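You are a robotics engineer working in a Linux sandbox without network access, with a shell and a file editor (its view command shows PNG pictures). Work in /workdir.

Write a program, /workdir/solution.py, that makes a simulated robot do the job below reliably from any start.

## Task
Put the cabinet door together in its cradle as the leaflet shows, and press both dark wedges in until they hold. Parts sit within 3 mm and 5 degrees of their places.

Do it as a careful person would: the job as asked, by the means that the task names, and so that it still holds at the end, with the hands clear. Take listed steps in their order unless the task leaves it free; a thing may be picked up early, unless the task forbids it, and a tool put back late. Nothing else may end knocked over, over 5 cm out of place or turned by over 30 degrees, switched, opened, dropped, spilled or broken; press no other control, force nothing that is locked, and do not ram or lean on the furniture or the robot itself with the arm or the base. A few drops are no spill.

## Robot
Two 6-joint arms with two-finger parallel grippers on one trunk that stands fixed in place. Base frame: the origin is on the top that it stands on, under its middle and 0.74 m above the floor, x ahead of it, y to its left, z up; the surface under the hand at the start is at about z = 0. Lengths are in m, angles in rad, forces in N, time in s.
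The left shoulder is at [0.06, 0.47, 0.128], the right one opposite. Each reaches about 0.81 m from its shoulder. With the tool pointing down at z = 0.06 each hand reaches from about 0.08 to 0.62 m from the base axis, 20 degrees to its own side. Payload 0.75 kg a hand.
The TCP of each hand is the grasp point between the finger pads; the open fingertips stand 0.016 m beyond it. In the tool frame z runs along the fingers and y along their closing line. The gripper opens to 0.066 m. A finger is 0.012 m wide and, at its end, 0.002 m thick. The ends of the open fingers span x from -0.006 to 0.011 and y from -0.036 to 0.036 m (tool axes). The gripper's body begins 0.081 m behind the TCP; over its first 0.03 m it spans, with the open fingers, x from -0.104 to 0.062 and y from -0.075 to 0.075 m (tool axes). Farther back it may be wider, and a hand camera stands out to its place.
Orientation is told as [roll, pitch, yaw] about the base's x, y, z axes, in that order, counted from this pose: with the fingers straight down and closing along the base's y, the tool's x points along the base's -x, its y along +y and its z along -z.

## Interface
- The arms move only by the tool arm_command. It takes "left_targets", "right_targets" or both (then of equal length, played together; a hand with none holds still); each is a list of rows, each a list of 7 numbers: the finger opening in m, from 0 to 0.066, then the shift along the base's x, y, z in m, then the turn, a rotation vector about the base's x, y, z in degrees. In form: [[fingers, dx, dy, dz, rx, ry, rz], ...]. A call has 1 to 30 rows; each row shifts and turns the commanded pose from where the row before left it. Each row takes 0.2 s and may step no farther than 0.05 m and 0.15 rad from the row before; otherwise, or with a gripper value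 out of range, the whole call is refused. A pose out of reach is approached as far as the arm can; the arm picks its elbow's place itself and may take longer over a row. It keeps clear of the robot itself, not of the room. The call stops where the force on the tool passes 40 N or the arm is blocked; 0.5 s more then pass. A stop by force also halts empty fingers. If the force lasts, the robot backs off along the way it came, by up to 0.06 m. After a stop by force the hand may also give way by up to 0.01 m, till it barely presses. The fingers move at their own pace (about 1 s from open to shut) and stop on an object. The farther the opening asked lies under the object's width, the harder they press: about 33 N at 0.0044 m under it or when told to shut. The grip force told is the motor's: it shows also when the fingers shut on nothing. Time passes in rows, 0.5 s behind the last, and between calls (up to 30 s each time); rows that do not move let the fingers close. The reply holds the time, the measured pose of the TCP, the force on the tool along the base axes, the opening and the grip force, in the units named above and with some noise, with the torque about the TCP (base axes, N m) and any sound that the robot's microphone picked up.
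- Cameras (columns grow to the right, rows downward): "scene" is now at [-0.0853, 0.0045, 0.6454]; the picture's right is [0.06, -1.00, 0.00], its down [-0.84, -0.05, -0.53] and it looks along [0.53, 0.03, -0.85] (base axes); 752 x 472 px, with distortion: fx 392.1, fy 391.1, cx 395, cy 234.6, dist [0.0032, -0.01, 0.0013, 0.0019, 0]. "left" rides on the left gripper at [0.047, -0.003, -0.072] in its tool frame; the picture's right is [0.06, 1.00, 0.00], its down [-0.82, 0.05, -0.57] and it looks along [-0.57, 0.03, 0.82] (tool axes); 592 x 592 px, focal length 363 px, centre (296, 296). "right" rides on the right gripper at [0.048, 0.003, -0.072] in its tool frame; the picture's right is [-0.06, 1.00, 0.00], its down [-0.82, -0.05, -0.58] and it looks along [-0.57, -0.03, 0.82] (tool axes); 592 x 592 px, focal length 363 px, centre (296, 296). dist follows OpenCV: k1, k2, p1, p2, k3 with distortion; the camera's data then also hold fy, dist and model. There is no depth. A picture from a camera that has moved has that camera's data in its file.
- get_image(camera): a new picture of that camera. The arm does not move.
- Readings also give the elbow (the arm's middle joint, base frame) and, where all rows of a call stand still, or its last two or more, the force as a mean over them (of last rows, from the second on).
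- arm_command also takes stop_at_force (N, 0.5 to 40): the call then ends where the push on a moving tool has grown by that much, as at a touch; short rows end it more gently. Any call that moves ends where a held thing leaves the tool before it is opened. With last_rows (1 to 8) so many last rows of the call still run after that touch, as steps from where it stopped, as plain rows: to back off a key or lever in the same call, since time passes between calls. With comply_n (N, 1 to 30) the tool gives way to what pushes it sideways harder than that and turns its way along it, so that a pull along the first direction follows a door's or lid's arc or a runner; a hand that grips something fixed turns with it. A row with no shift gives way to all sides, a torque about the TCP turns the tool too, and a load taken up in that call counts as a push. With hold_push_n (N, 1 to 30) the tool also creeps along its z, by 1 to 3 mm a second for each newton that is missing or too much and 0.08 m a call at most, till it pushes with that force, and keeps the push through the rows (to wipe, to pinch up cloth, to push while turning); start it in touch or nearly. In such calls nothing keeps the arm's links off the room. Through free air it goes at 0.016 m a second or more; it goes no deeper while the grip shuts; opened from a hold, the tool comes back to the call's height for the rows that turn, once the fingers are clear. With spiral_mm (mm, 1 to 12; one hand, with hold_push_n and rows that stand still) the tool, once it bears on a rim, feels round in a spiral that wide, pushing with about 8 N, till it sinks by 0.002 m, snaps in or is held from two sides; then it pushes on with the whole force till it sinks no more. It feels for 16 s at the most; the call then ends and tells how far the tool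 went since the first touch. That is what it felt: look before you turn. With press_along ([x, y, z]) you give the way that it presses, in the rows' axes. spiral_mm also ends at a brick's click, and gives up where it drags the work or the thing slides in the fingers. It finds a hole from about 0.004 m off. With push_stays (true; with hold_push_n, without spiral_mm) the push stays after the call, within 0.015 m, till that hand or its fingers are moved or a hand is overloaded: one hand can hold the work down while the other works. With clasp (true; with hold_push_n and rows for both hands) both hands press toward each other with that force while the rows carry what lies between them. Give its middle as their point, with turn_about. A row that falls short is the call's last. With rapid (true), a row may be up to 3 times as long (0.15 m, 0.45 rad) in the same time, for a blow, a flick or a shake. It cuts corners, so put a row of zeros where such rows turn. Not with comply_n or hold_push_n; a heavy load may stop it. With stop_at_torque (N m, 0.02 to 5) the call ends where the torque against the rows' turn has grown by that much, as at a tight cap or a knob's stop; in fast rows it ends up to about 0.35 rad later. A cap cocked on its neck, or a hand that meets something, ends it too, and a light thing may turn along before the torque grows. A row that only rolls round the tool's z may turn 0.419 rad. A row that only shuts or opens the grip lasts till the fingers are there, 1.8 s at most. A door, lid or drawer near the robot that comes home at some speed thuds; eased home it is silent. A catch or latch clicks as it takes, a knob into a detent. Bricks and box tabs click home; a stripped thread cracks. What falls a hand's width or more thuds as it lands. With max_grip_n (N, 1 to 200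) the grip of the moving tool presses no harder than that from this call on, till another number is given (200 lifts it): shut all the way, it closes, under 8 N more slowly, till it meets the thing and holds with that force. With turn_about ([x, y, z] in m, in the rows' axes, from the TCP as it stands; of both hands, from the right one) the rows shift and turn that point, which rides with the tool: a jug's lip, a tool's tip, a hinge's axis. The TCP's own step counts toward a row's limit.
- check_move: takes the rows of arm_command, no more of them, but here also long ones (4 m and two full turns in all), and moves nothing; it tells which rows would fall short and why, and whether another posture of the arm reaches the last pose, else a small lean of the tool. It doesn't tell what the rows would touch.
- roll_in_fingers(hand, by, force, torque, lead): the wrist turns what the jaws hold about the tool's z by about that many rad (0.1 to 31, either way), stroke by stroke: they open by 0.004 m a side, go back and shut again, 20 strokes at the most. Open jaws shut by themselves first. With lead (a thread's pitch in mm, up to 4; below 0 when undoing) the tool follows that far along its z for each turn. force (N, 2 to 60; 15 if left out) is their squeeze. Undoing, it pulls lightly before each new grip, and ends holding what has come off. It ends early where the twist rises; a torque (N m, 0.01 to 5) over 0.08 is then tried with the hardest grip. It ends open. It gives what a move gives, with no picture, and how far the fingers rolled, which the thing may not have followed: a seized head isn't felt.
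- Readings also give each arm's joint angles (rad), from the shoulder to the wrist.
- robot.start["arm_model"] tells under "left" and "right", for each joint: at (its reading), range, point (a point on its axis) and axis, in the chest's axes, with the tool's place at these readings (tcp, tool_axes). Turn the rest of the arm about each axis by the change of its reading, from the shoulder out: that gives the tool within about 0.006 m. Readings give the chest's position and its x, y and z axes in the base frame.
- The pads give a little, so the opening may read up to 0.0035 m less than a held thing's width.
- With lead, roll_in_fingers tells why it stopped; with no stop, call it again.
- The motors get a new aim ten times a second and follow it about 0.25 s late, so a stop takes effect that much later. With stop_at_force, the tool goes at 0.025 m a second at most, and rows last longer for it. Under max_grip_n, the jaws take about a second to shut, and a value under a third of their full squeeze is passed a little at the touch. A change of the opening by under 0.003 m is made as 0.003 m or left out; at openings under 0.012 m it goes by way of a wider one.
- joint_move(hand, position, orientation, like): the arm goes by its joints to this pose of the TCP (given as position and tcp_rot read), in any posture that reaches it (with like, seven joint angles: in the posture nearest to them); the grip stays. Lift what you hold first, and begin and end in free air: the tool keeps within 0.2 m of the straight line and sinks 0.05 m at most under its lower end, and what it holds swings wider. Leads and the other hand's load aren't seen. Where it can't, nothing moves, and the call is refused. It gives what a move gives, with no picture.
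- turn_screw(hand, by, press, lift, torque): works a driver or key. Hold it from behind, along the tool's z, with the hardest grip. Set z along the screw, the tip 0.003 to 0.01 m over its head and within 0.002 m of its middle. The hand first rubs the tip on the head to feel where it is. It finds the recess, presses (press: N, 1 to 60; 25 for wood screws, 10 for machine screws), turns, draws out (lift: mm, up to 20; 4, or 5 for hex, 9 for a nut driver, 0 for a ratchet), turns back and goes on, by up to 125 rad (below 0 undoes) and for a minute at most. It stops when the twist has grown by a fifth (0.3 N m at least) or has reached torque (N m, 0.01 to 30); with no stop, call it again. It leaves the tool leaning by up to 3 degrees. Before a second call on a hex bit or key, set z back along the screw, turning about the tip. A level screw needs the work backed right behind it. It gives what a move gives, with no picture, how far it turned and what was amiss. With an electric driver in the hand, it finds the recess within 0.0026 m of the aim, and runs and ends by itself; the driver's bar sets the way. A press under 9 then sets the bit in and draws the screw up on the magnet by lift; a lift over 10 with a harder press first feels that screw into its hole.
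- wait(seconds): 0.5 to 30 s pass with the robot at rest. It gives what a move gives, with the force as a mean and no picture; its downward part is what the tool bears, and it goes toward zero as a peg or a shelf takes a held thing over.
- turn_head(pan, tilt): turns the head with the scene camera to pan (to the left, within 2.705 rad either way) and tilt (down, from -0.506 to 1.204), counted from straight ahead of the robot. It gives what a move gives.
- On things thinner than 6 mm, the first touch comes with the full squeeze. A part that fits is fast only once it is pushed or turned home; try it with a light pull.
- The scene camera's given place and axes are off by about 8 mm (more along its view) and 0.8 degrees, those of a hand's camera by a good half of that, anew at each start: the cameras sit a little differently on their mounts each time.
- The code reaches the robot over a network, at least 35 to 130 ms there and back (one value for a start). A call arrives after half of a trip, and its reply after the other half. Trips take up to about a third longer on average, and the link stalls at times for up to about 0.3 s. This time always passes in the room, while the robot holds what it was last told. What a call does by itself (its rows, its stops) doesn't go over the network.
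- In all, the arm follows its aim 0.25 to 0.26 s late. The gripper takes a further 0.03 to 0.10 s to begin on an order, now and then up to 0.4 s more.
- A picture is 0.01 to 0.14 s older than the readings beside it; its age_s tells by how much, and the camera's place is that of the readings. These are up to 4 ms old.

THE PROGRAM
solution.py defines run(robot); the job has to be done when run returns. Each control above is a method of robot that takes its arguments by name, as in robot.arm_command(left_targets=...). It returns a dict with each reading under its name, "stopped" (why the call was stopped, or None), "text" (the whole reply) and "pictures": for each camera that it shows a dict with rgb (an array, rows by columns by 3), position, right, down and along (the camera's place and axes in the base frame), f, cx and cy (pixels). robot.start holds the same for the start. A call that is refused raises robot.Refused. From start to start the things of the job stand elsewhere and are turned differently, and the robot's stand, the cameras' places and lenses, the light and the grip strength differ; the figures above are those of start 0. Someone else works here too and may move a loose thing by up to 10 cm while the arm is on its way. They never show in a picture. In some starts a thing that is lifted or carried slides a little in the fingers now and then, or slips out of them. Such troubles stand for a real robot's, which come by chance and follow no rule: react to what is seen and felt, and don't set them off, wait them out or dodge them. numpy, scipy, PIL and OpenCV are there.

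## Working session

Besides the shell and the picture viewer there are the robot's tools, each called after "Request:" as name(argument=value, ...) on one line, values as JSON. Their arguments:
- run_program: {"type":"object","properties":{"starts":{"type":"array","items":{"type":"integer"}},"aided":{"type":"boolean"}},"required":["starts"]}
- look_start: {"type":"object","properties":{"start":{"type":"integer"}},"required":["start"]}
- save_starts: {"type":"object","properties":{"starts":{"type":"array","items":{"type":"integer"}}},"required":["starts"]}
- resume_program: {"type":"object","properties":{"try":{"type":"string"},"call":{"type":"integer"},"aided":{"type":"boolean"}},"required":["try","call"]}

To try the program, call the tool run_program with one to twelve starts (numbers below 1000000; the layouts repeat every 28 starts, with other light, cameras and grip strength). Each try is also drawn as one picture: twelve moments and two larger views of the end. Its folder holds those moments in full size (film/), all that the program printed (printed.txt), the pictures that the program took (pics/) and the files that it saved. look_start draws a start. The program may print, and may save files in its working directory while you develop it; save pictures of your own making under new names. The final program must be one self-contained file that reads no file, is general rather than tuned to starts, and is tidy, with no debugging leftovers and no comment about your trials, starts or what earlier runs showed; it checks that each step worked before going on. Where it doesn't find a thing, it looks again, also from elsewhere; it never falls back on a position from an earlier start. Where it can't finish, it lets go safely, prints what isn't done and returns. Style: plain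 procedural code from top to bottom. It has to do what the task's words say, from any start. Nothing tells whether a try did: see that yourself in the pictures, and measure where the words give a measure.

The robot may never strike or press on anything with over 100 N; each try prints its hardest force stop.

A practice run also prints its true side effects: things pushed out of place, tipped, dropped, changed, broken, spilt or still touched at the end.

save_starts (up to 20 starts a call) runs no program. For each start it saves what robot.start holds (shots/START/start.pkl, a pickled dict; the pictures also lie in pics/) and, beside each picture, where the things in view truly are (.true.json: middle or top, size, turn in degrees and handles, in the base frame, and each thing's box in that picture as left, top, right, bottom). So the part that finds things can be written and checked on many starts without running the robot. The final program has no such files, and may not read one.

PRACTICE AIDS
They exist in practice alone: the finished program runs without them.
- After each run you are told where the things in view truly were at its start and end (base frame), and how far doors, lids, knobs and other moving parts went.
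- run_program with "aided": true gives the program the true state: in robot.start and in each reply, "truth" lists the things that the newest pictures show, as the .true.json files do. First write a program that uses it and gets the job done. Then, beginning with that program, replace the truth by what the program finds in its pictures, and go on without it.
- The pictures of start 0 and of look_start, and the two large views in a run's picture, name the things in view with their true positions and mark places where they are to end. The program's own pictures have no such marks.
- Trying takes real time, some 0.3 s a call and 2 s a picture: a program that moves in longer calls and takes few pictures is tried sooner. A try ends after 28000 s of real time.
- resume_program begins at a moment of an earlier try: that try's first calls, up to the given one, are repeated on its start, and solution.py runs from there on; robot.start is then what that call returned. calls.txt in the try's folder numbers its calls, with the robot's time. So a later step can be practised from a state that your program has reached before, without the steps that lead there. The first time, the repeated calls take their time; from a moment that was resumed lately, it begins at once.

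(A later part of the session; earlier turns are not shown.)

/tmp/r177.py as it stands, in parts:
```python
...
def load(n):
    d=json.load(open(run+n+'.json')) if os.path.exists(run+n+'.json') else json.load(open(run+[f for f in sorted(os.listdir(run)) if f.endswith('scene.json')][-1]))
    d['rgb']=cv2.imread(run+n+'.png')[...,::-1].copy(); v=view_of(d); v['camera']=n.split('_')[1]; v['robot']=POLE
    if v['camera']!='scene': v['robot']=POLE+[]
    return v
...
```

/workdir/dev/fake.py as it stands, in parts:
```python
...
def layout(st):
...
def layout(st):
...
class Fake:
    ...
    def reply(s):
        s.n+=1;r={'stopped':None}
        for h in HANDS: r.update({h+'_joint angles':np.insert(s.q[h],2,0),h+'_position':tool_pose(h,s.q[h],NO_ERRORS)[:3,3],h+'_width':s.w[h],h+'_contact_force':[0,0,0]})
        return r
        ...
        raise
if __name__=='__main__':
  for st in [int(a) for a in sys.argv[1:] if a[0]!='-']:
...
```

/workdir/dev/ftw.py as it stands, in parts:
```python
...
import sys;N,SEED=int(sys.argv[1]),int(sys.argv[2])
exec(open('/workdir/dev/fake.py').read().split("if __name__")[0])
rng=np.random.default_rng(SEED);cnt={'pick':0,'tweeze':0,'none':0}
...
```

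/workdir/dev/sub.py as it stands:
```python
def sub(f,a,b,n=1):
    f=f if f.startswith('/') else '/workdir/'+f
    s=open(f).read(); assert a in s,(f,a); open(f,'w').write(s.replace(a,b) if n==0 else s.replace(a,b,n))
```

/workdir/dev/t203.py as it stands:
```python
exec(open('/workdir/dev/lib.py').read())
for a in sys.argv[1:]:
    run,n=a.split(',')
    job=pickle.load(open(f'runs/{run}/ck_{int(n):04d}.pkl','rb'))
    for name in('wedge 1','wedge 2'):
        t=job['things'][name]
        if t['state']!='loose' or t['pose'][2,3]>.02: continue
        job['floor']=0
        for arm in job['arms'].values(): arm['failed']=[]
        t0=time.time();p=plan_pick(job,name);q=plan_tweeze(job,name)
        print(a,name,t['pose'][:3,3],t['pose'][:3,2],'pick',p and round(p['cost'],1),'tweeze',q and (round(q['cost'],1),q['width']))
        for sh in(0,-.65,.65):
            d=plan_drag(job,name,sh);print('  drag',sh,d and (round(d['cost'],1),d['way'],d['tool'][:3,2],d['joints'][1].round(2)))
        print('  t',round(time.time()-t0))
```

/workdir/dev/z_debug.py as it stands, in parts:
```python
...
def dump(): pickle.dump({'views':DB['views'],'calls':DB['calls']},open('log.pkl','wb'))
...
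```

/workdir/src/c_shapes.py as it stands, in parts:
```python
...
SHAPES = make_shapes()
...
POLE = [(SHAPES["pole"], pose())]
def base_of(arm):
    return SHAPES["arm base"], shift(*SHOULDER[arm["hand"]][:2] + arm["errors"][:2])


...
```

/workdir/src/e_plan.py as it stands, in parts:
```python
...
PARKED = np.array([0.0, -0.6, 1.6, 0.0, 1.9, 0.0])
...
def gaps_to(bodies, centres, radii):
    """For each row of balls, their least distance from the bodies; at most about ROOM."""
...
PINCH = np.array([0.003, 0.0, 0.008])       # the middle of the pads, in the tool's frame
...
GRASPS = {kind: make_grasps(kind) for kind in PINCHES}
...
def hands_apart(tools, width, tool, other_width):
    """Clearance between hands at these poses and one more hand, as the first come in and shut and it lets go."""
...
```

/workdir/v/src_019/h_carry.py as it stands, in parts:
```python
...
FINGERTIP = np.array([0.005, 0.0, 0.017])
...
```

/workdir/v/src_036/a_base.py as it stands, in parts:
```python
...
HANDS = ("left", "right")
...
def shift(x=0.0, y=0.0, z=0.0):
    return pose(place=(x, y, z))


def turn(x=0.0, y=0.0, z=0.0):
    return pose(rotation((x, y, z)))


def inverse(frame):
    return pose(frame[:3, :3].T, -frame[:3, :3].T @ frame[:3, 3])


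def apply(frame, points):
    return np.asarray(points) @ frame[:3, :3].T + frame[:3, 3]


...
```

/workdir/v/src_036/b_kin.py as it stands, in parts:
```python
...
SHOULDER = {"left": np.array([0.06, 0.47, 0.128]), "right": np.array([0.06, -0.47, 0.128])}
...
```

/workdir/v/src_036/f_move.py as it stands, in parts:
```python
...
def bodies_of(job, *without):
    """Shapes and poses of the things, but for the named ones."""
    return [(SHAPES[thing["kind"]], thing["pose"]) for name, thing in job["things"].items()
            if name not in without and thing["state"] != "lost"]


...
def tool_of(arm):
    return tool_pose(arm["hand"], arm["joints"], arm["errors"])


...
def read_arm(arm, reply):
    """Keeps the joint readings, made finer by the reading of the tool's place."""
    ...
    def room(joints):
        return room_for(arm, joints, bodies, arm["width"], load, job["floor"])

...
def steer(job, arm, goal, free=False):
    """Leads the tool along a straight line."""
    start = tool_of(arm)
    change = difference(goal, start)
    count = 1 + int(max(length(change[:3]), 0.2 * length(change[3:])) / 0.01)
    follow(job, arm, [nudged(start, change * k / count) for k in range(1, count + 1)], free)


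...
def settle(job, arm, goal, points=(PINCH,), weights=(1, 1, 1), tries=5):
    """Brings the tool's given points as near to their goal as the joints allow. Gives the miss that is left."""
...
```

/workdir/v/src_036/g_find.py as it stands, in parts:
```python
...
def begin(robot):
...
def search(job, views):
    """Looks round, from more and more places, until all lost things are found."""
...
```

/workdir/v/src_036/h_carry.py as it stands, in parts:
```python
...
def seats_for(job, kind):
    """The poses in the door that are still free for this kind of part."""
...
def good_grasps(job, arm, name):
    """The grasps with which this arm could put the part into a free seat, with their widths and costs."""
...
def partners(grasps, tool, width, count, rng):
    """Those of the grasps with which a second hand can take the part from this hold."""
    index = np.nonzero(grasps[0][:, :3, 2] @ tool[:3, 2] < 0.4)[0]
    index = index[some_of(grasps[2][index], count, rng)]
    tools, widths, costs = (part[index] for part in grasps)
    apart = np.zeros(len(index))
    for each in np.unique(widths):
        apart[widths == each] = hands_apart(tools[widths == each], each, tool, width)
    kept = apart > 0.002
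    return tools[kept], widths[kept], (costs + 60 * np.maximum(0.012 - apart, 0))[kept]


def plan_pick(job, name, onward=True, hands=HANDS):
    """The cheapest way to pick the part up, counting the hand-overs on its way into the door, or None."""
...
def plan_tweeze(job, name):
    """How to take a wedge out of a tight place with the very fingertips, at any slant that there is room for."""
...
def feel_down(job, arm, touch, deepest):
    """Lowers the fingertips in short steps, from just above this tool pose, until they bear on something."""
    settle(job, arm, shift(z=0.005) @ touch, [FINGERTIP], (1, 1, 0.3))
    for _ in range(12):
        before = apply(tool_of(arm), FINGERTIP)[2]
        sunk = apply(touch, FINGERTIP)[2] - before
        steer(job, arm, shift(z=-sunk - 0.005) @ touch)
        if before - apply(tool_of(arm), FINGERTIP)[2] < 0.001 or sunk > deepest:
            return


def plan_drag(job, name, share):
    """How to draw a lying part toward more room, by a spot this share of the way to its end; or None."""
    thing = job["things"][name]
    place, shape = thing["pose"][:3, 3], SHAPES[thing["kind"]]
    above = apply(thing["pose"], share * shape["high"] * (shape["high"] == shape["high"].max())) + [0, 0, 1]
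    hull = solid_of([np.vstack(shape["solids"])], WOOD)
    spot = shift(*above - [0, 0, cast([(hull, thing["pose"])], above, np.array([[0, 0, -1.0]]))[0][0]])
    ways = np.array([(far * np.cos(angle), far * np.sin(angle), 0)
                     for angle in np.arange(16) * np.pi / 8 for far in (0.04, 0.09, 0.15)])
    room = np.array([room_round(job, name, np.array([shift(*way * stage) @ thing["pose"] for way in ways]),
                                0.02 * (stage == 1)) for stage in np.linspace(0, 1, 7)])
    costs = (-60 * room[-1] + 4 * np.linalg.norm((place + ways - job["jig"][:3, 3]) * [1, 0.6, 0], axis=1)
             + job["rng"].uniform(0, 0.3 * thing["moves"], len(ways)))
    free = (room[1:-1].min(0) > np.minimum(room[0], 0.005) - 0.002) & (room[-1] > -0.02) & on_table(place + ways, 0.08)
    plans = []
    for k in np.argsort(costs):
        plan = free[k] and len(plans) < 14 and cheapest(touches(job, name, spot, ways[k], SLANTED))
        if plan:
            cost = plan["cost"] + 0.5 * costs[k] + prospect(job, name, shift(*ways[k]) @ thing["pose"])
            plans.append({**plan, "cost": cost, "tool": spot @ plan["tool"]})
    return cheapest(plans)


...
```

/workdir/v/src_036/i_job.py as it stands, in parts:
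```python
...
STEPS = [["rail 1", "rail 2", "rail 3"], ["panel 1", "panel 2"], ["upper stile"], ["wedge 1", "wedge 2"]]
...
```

View /workdir/v/a.png

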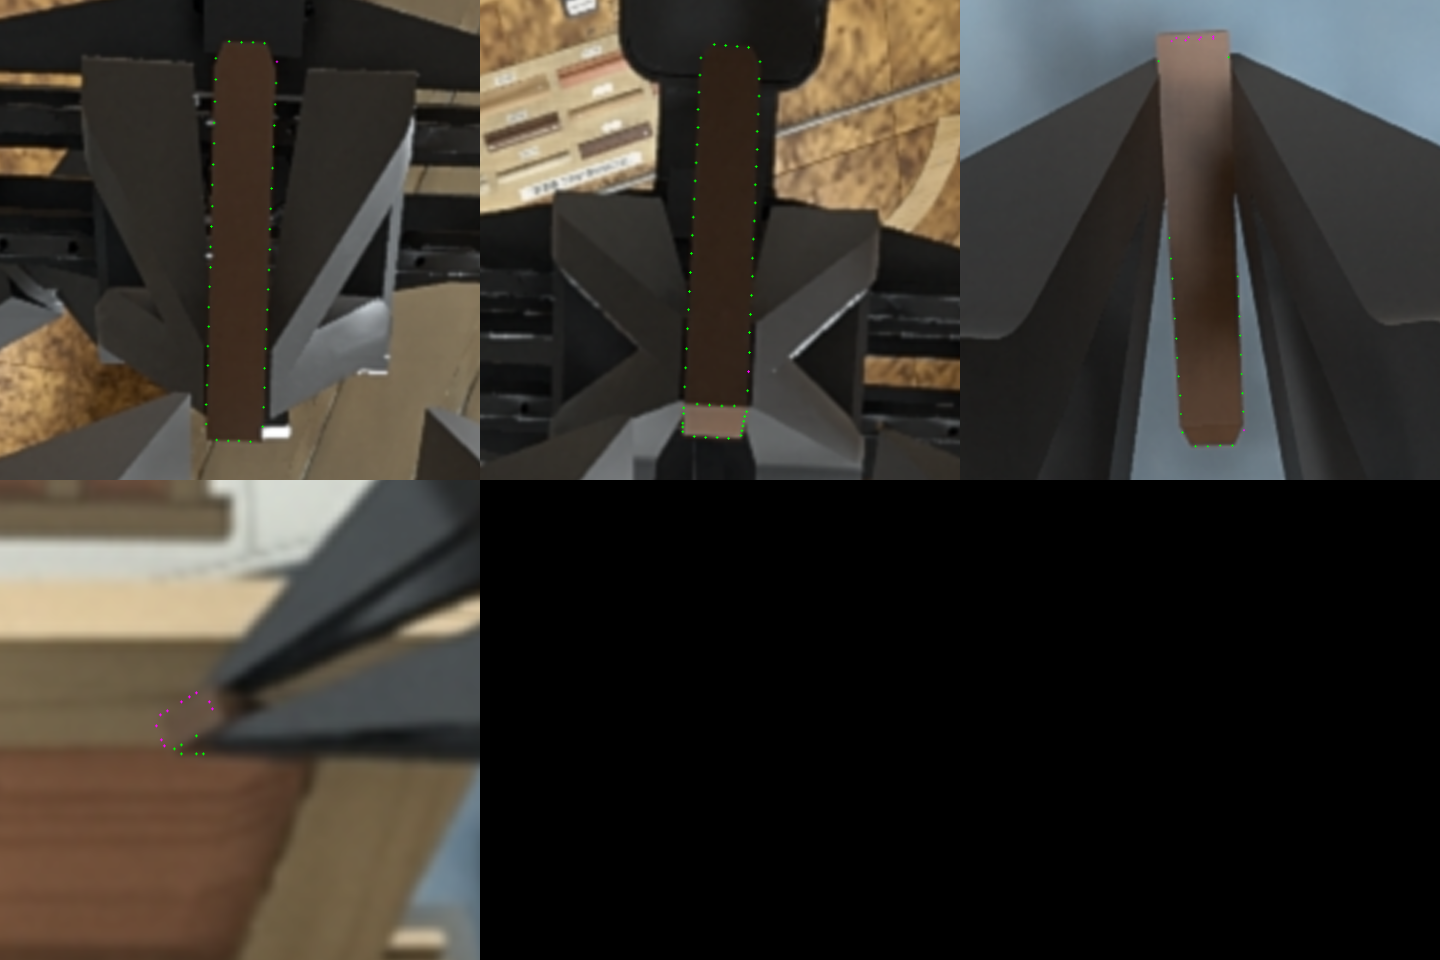

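```bash
cd /workdir; python - <<'EOF'
import glob,re
for d in sorted(glob.glob('runs/0[23]*_start*/log.txt')):
    L=open(d).read().split('\n');last=None
    for i,l in enumerate(L):
        m=re.search(r' pick (wedge|rail|panel|upper)\S* ?\S* (left|right) (.*) cost',l)
        if m: last=m
        if ' hand_over ' in l and last and last[1]=='wedge':
            nxt=[x for x in L[i+1:i+40] if 'width' in x or 'TROUBLE' in x][:1]
            tr=[x for x in L[i+1:i+40] if 'TROUBLE' in x and int(x.split()[0])<int(l.split()[0])+32][:1]
            print(d[5:17],l.split()[0],re.sub(' +',' ',last[3]),'=>',re.sub(' +',' ',l.split('hand_over')[1]),'|',nxt and ' '.join(nxt[0].split()[2:])[:40],'|',tr and ' '.join(tr[0].split()[3:])[:40])
EOF
```

```text
022_start99/ 819 cly ap[-1. 0. -0.1] pin[ 6 0 -12] =>  to left clx ap[ 0. 0.9 -0.5] pin[ 0 0 17] | -> width 0.0061 | []
025_start130 1119 cly ap[0.7 0. 0.7] pin[ -6 0 -12] =>  to left clx ap[-0. -0.8 -0.6] pin[ 0 0 14] | TROUBLE the wedge slipped out of the han | the wedge slipped out of the hand
025_start141 1376 clz ap[-0.6 -0.8 -0. ] pin[4 2 0] =>  to right clx ap[ 0. 1. -0.1] pin[ 0 0 17] | TROUBLE a move was stopped: stopped (lef | a move was stopped: stopped (left hand):
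025_start141 1380 clz ap[-0.6 -0.8 -0. ] pin[4 2 0] =>  to right clx ap[ 0. 1. -0.1] pin[ 0 0 17] | TROUBLE a move was stopped: stopped in r | a move was stopped: stopped in row 3 (le
026_start143 769 cly ap[ 1. 0. -0.1] pin[ -6 0 -12] =>  to left clx ap[ 0. -0.8 -0.6] pin[ 0 0 17] | -> width 0.0063 | []
026_start148 899 cly ap[-0.8 0. 0.6] pin[ 6 0 -12] =>  to left clx ap[ 0. -0.5 -0.9] pin[ 0 0 17] | -> width 0.0065 | []
026_start152 869 cly ap[0.8 0. 0.6] pin[ -6 0 -12] =>  to left clx ap[ 0. 0.6 -0.8] pin[ 0 0 17] | TROUBLE the wedge has shifted | the wedge has shifted
026_start152 877 cly ap[0.8 0. 0.6] pin[ -6 0 -12] =>  to left clx ap[ 0. -0. -1.] pin[ 0 0 14] | -> width 0.0065 | []
036_start208 860 cly ap[-0.9 0. 0.4] pin[ 6 0 -12] =>  to left clx ap[ 0. -0.8 -0.6] pin[ 0 0 17] | -> width 0.0063 | []
036_start210 794 cly ap[0.9 0. 0.4] pin[-6 0 14] =>  to left clx ap[ 0. 0.9 -0.4] pin[ 0 -6 8] | TROUBLE the fingers did not get hold of  | the fingers did not get hold of the wedg
036_start210 819 cly ap[0.9 0. 0.4] pin[-6 0 14] =>  to left clx ap[ 0. 0.7 -0.7] pin[ 0 -6 8] | -> width 0.0108 | the wedge slipped out of the hand
```

```bash
cd /workdir; export OMP_NUM_THREADS=1 OPENBLAS_NUM_THREADS=1; cat > /tmp/t.py <<'EOF'
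exec(open('/workdir/dev/lib.py').read())
job=pickle.load(open('runs/036_start210/ck_0819.pkl','rb'))
g=job['arms']['right'];t=job['arms']['left']
tool=inverse(g['grip']);gr=good_grasps(job,t,'wedge 2')
k=np.nonzero(gr[0][:,:3,2]@tool[:3,2]<.4)[0]
a=hands_apart(gr[0][k],.0074,tool,g['width']);print(np.sort(a)[::-1][:400:20]*1000)
print(hands_apart(np.array(t['failed'][-1:]),.0074,tool,g['width']))
# tip holds
tools,widths,costs=GRASPS['wedge']
pin=np.array([apply(x,PINCH) for x in tools])
for i in np.random.default_rng(0).permutation(np.nonzero((pin[:,2]<-.01)&(widths>.009))[0])[:8]:
    k=np.nonzero(gr[0][:,:3,2]@tools[i][:3,2]<.4)[0]
    a=hands_apart(gr[0][k],.0074,tools[i],.007);print((pin[i]*1000).round(),tools[i][:3,2].round(1),len(k),np.sort(a)[::-1][:400:80]*1000)
EOF
python /tmp/t.py
```

```text
[ 3.67   0.815  0.337 -0.189 -0.732 -1.199 -1.794 -2.09  -2.328 -2.505 -2.591 -2.767 -2.922 -2.992 -3.101 -3.359 -3.448 -3.584 -3.693 -3.751]
[0.004]
[  6.   0. -12.] [ 0.7  0.  -0.7] 916 [ -0.802  -7.822 -10.239 -11.47  -11.989]
[  6.   0. -12.] [ 0.8  0.  -0.6] 1086 [  2.698  -8.115  -9.946 -10.376 -10.885]
[  0.   0. -12.] [ 0.9  0.  -0.4] 1999 [12.899  3.994  1.474  0.72   0.097]
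[  0.   0. -12.] [-0.9  0.  -0.5] 1415 [10.829  1.168 -2.545 -3.432 -3.94 ]
[  0.   0. -12.] [ 0.4  0.  -0.9] 748 [ -6.31  -11.018 -12.147 -12.689 -13.333]
[ -6.   0. -12.] [-1.   0.   0.1] 2046 [15.211 12.893 12.214 11.554 11.089]
[  6.   0. -12.] [0.5 0.  0.9] 2130 [18.95  15.193 14.197 13.591 13.385]
[ -6.   0. -12.] [0.3 0.  1. ] 2154 [14.381 13.058 12.009 11.435 11.126]
```

```bash
cd /workdir; export OMP_NUM_THREADS=1 OPENBLAS_NUM_THREADS=1; cat > /tmp/e4.py <<'EOF'
import sys; sys.path.insert(0,'dev')
from sub import sub
sub('src/h_carry.py','''    kept = apart > 0.002
''','''    kept = apart > 0.006
''')
sub('src/h_carry.py','''    settle(job, arm, shift(z=0.005) @ touch, [FINGERTIP], (1, 1, 0.3))
    for _ in range(12):
        before = apply(tool_of(arm), FINGERTIP)[2]
        sunk = apply(touch, FINGERTIP)[2] - before
        steer(job, arm, shift(z=-sunk - 0.005) @ touch)
        if before - apply(tool_of(arm), FINGERTIP)[2] < 0.001 or sunk > deepest:
            return
''','''    settle(job, arm, shift(z=0.005) @ touch, [FINGERTIP], (1, 1, 0.3))
    idle = arm["force"][2]
    for _ in range(12):
        before = apply(tool_of(arm), FINGERTIP)[2]
        sunk = apply(touch, FINGERTIP)[2] - before
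        steer(job, arm, shift(z=-sunk - 0.005) @ touch)
        if before - apply(tool_of(arm), FINGERTIP)[2] < 0.001 or sunk > deepest or arm["force"][2] > idle + 14:
            return
''')
EOF
python /tmp/e4.py; cat > dev/fdr.py <<'EOF'
# offline: chains of ideal drags for fallen wedges without a hold. python dev/fdr.py n seed
import sys;N,SEED=int(sys.argv[1]),int(sys.argv[2])
exec(open('/workdir/dev/fake.py').read().split("if __name__")[0])
cnt={}
def setup(st,name):
    R=Fake(st);job=begin(R);job['jig'],job['things']=layout(st);th=job['things'];job['floor']=0
    for t in th.values(): t.update(tries=0,misses=0,moves=0,pushes=0,puts=0,fast=False,tumbled=False)
    for a in job['arms'].values(): R.q[a['hand']]=PARKED.copy();read_arm(a,R.reply());a['aim']=PARKED.copy()
    for n in sum(STEPS,[]):
        if n==name: break
        if n not in th: th[n]=dict(th['rail 1'])
        s=seats_for(job,th[n]['kind'])[0];th[n].update(pose=s,seat=s,state='placed',fast=True)
    return job
f=f'/workdir/v/tight{SEED}.pkl'
if not os.path.exists(f):
    rng=np.random.default_rng(SEED);cases=[]
    for it in range(N):
        st=int(rng.integers(28));name=['wedge 1','wedge 2'][it%2];job=setup(st,name);t=job['things'][name];shape=SHAPES['wedge'];home=t['pose'][:3,3].copy()
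        while True:
            rest=[turn(y=np.pi/2),turn(y=-np.pi/2),turn(x=np.pi/2+.0624),turn(x=-np.pi/2-.0624)][rng.integers(4)]
            T=turn(z=rng.uniform(-np.pi,np.pi))@rest
            T[:3,3]=home+[.015,.02,0]+rng.normal(size=3)*.05;T[2,3]=-(T[2,:3]@np.vstack(shape['solids']).T).min()
            P=apply(T,shape['points']);g=gaps_to(bodies_of(job,name)+POLE+[base_of(a) for a in job['arms'].values()],P[None],np.zeros(len(P)))[0]
            if 0<g and P[:,1].min()>-.57: break
        t.update(pose=T)
        k='pick' if plan_pick(job,name) else 'tweeze' if plan_tweeze(job,name) else 'none';cnt[k]=cnt.get(k,0)+1
        if k=='none': cases.append((st,name,T))
    pickle.dump(cases,open(f,'wb'));print(cnt);sys.exit()
for st,name,T in pickle.load(open(f,'rb')):
    job=setup(st,name);t=job['things'][name];t['pose']=T;L=inverse(job['jig'])@T;t0=time.time()
    s='%2d %s %s dir %3.0f:'%(st,job['jig'][:2,3],(L[:2,3]*1000).round(),np.degrees(np.arctan2(L[1,2],L[0,2]))%180);res='loop'
    for k in range(5):
        t['moves']+=1
        p=choose_drag(job,name) if 'choose_drag' in globals() else next(filter(None,(plan_drag(job,name,x) for x in(0,-.65,.65))),None)
        if not p: res='stuck';break
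        t['pose']=shift(*p['way'])@t['pose'];s+=' %s'%(p['way'][:2]*1000).round().astype(int)
        if plan_pick(job,name) or plan_tweeze(job,name): res='out';break
    cnt[res]=cnt.get(res,0)+1;print(s,res,'%.0fs'%(time.time()-t0),flush=True)
print(cnt)
EOF
(python dev/fdr.py 150 1 > v/f1.txt 2>&1 & python dev/fdr.py 150 2 > v/f2.txt 2>&1; wait); cat v/f1.txt v/f2.txt
```

```text
{'tweeze': 32, 'pick': 115, 'none': 3}
{'tweeze': 22, 'pick': 122, 'none': 6}
```

```bash
cd /workdir; export OMP_NUM_THREADS=1 OPENBLAS_NUM_THREADS=1; (python dev/fdr.py 300 3 > v/f1.txt 2>&1 & (python dev/fdr.py 0 1; python dev/fdr.py 0 2) > v/f2.txt 2>&1; wait); cat v/f1.txt v/f2.txt
```

```text
Still running in the background as job /tmp/bash_jobs.1000/39e80d778f33 (pid 15227).
```

```bash
cd /workdir; cat v/f1.txt v/f2.txt
```

```text
{'tweeze': 63, 'pick': 225, 'none': 12}
 7 [ 0.215 -0.02 ] [ -31. -356.] dir 123: [ 0 90] out 8s
 5 [0.315 0.03 ] [ -22. -337.] dir 113: [   0 -150] out 12s
27 [0.315 0.03 ] [ -17. -295.] dir 112: [-57 139] out 15s
{'out': 3}
16 [0.315 0.03 ] [ -25. -310.] dir  57: [   0 -150] out 15s
 3 [ 0.265 -0.02 ] [ -97. -408.] dir 103: stuck 2s
 5 [0.315 0.03 ] [ -37. -322.] dir 109: [   0 -150] out 8s
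13 [0.315 0.03 ] [ -43. -308.] dir  93: [  0 -90] out 6s
 7 [ 0.215 -0.02 ] [ -24. -323.] dir  66: [ 0 40] out 10s
27 [0.315 0.03 ] [  16. -299.] dir  88: stuck 1s
{'out': 4, 'stuck': 2}
```

```bash
cd /workdir; export OMP_NUM_THREADS=1 OPENBLAS_NUM_THREADS=1; python dev/fdr.py 0 3 > v/f1.txt 2>&1 & sleep 8; cd /workdir; cat > /tmp/e5.py <<'EOF'
import sys; sys.path.insert(0,'dev')
from sub import sub
sub('src/h_carry.py','''    costs = (-60 * room[-1] + 4 * np.linalg.norm((place + ways - job["jig"][:3, 3]) * [1, 0.6, 0], axis=1)
             + job["rng"].uniform(0, 0.3 * thing["moves"], len(ways)))
''','''    cramp = sum(np.maximum(0.24 - np.linalg.norm((place + ways - SHOULDER[hand])[:, :2], axis=1), 0) for hand in HANDS)
    costs = (-60 * room[-1] + 4 * np.linalg.norm((place + ways - job["jig"][:3, 3]) * [1, 0.6, 0], axis=1)
             + 40 * cramp + job["rng"].uniform(0, 0.3 * thing["moves"], len(ways)))
''')
EOF
python /tmp/e5.py; (python dev/t203.py 036_start203,884; python dev/fdr.py 0 3) > v/f2.txt 2>&1; wait; cat v/f1.txt v/f2.txt
```

```text
 9 [0.315 0.03 ] [  42. -218.] dir  65: [37 15] out 17s
 6 [ 0.265 -0.02 ] [ -99. -392.] dir 104: [-57 139] out 22s
 0 [0.315 0.03 ] [ -30. -296.] dir 109: [   0 -150] out 12s
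 8 [0.215 0.03 ] [  14. -227.] dir 175: [-150    0] out 5s
24 [ 0.265 -0.07 ] [ -26. -360.] dir  79: [-15 -37] out 8s
 0 [0.315 0.03 ] [ -39. -297.] dir  77: [   0 -150] out 7s
21 [0.315 0.03 ] [  29. -235.] dir 168: [150   0] out 7s
 6 [ 0.265 -0.02 ] [-144. -353.] dir 124: stuck 4s
25 [0.315 0.03 ] [ -26. -334.] dir  56: [   0 -150] out 13s
 2 [0.315 0.03 ] [  19. -240.] dir 159: [-150    0] out 8s
16 [0.315 0.03 ] [ -28. -286.] dir  53: [   0 -150] out 13s
 7 [ 0.215 -0.02 ] [-110. -335.] dir  11: [  0 150] out 26s
{'out': 11, 'stuck': 1}
036_start203,884 wedge 2 [ 0.194 -0.326  0.003] [-0.564 -0.825 -0.035] pick None tweeze None
  drag 0 (np.float64(9.7), array([-0.  , -0.04,  0.  ]), array([ 0.076, -0.285, -0.955]), array([ 1.09, -0.09,  2.48, -0.26,  1.01, -0.63]))
  drag -0.65 (np.float64(9.8), array([-0.  , -0.04,  0.  ]), array([ 0.288, -0.384, -0.878]), array([ 1.29, -0.01,  2.46, -0.48,  1.07, -1.59]))
  drag 0.65 (np.float64(9.9), array([-0.  , -0.04,  0.  ]), array([-0.076, -0.285, -0.955]), array([ 0.95, -0.12,  2.5 , -0.14,  1.07,  2.82]))
  t 11
 9 [0.315 0.03 ] [  42. -218.] dir  65: [37 15] out 17s
 6 [ 0.265 -0.02 ] [ -99. -392.] dir 104: [-57 139] out 22s
 0 [0.315 0.03 ] [ -30. -296.] dir 109: [   0 -150] out 12s
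 8 [0.215 0.03 ] [  14. -227.] dir 175: [-150    0] out 5s
24 [ 0.265 -0.07 ] [ -26. -360.] dir  79: [-15 -37] out 8s
 0 [0.315 0.03 ] [ -39. -297.] dir  77: [   0 -150] out 7s
21 [0.315 0.03 ] [  29. -235.] dir 168: [150   0] out 8s
 6 [ 0.265 -0.02 ] [-144. -353.] dir 124: stuck 4s
25 [0.315 0.03 ] [ -26. -334.] dir  56: [   0 -150] out 13s
 2 [0.315 0.03 ] [  19. -240.] dir 159: [-150    0] out 8s
16 [0.315 0.03 ] [ -28. -286.] dir  53: [   0 -150] out 13s
 7 [ 0.215 -0.02 ] [-110. -335.] dir  11: [  0 150] out 27s
{'out': 11, 'stuck': 1}
```

```bash
cd /workdir && ls && wc -l src/*.py && awk 'length>120' src/*.py | head && diff -r v/src_036 src
```

```text
dev
pics
runs
shots
solution.py
src
start0
v
    82 src/a_base.py
   107 src/b_kin.py
   167 src/c_shapes.py
   423 src/d_see.py
   195 src/e_plan.py
   389 src/f_move.py
   228 src/g_find.py
   601 src/h_carry.py
   418 src/i_job.py
  2610 total
diff -r v/src_036/c_shapes.py src/c_shapes.py
135a136
>         "plinth": solid_of([drum(112, 0, 78)], ROBOT),      # nor to its own arm's base
diff -r v/src_036/e_plan.py src/e_plan.py
58c58
<                    gaps_to([base_of(arm)], outer, outer_sizes + 0.012),
---
>                    gaps_to([base_of(arm), (SHAPES["plinth"], base_of(arm)[1])], outer, outer_sizes + 0.012),
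diff -r v/src_036/h_carry.py src/h_carry.py
95c95
<     kept = apart > 0.002
---
>     kept = apart > 0.006
489a490
>     idle = arm["force"][2]
494c495
<         if before - apply(tool_of(arm), FINGERTIP)[2] < 0.001 or sunk > deepest:
---
>         if before - apply(tool_of(arm), FINGERTIP)[2] < 0.001 or sunk > deepest or arm["force"][2] > idle + 14:
508a510
>     cramp = sum(np.maximum(0.24 - np.linalg.norm((place + ways - SHOULDER[hand])[:, :2], axis=1), 0) for hand in HANDS)
510c512
<              + job["rng"].uniform(0, 0.3 * thing["moves"], len(ways)))
---
>              + 40 * cramp + job["rng"].uniform(0, 0.3 * thing["moves"], len(ways)))
```

```bash
cd /workdir && cat dev/fk.sh dev/build.sh
```

```text
#!/bin/bash
# fk.sh "a b c" "d e f"
cd /workdir; export OMP_NUM_THREADS=1 OPENBLAS_NUM_THREADS=1
(timeout 570 python dev/fake.py $1 > v/f1.txt 2>&1 &  timeout 570 python dev/fake.py $2 > v/f2.txt 2>&1; wait); cat v/f1.txt v/f2.txt | sed -E 's/\| cpu ([0-9]+).*/|\1/; s/ 14 pen-?0.00//; s/ -?0\.[0-9][0-9] ([0-9.]+)\]/ \1]/g' | cut -c1-330 | tail -n 45
#!/bin/bash
# build.sh            -> clean solution.py ; build.sh dbg [extra python line] -> with debug layer
cd /workdir
cat src/[a-z]_*.py > solution.py
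if [ "$1" = dbg ]; then echo "" >> solution.py; echo "RESUME=None;DEAF={};RANDOM=0;WRONG={};TROUBLES=8;DROP={};STOP_AFTER=None;$2" >> solution.py; cat dev/z_debug.py >> solution.py; fi
python -c "import ast;ast.parse(open('solution.py').read())" && wc -l solution.py
```

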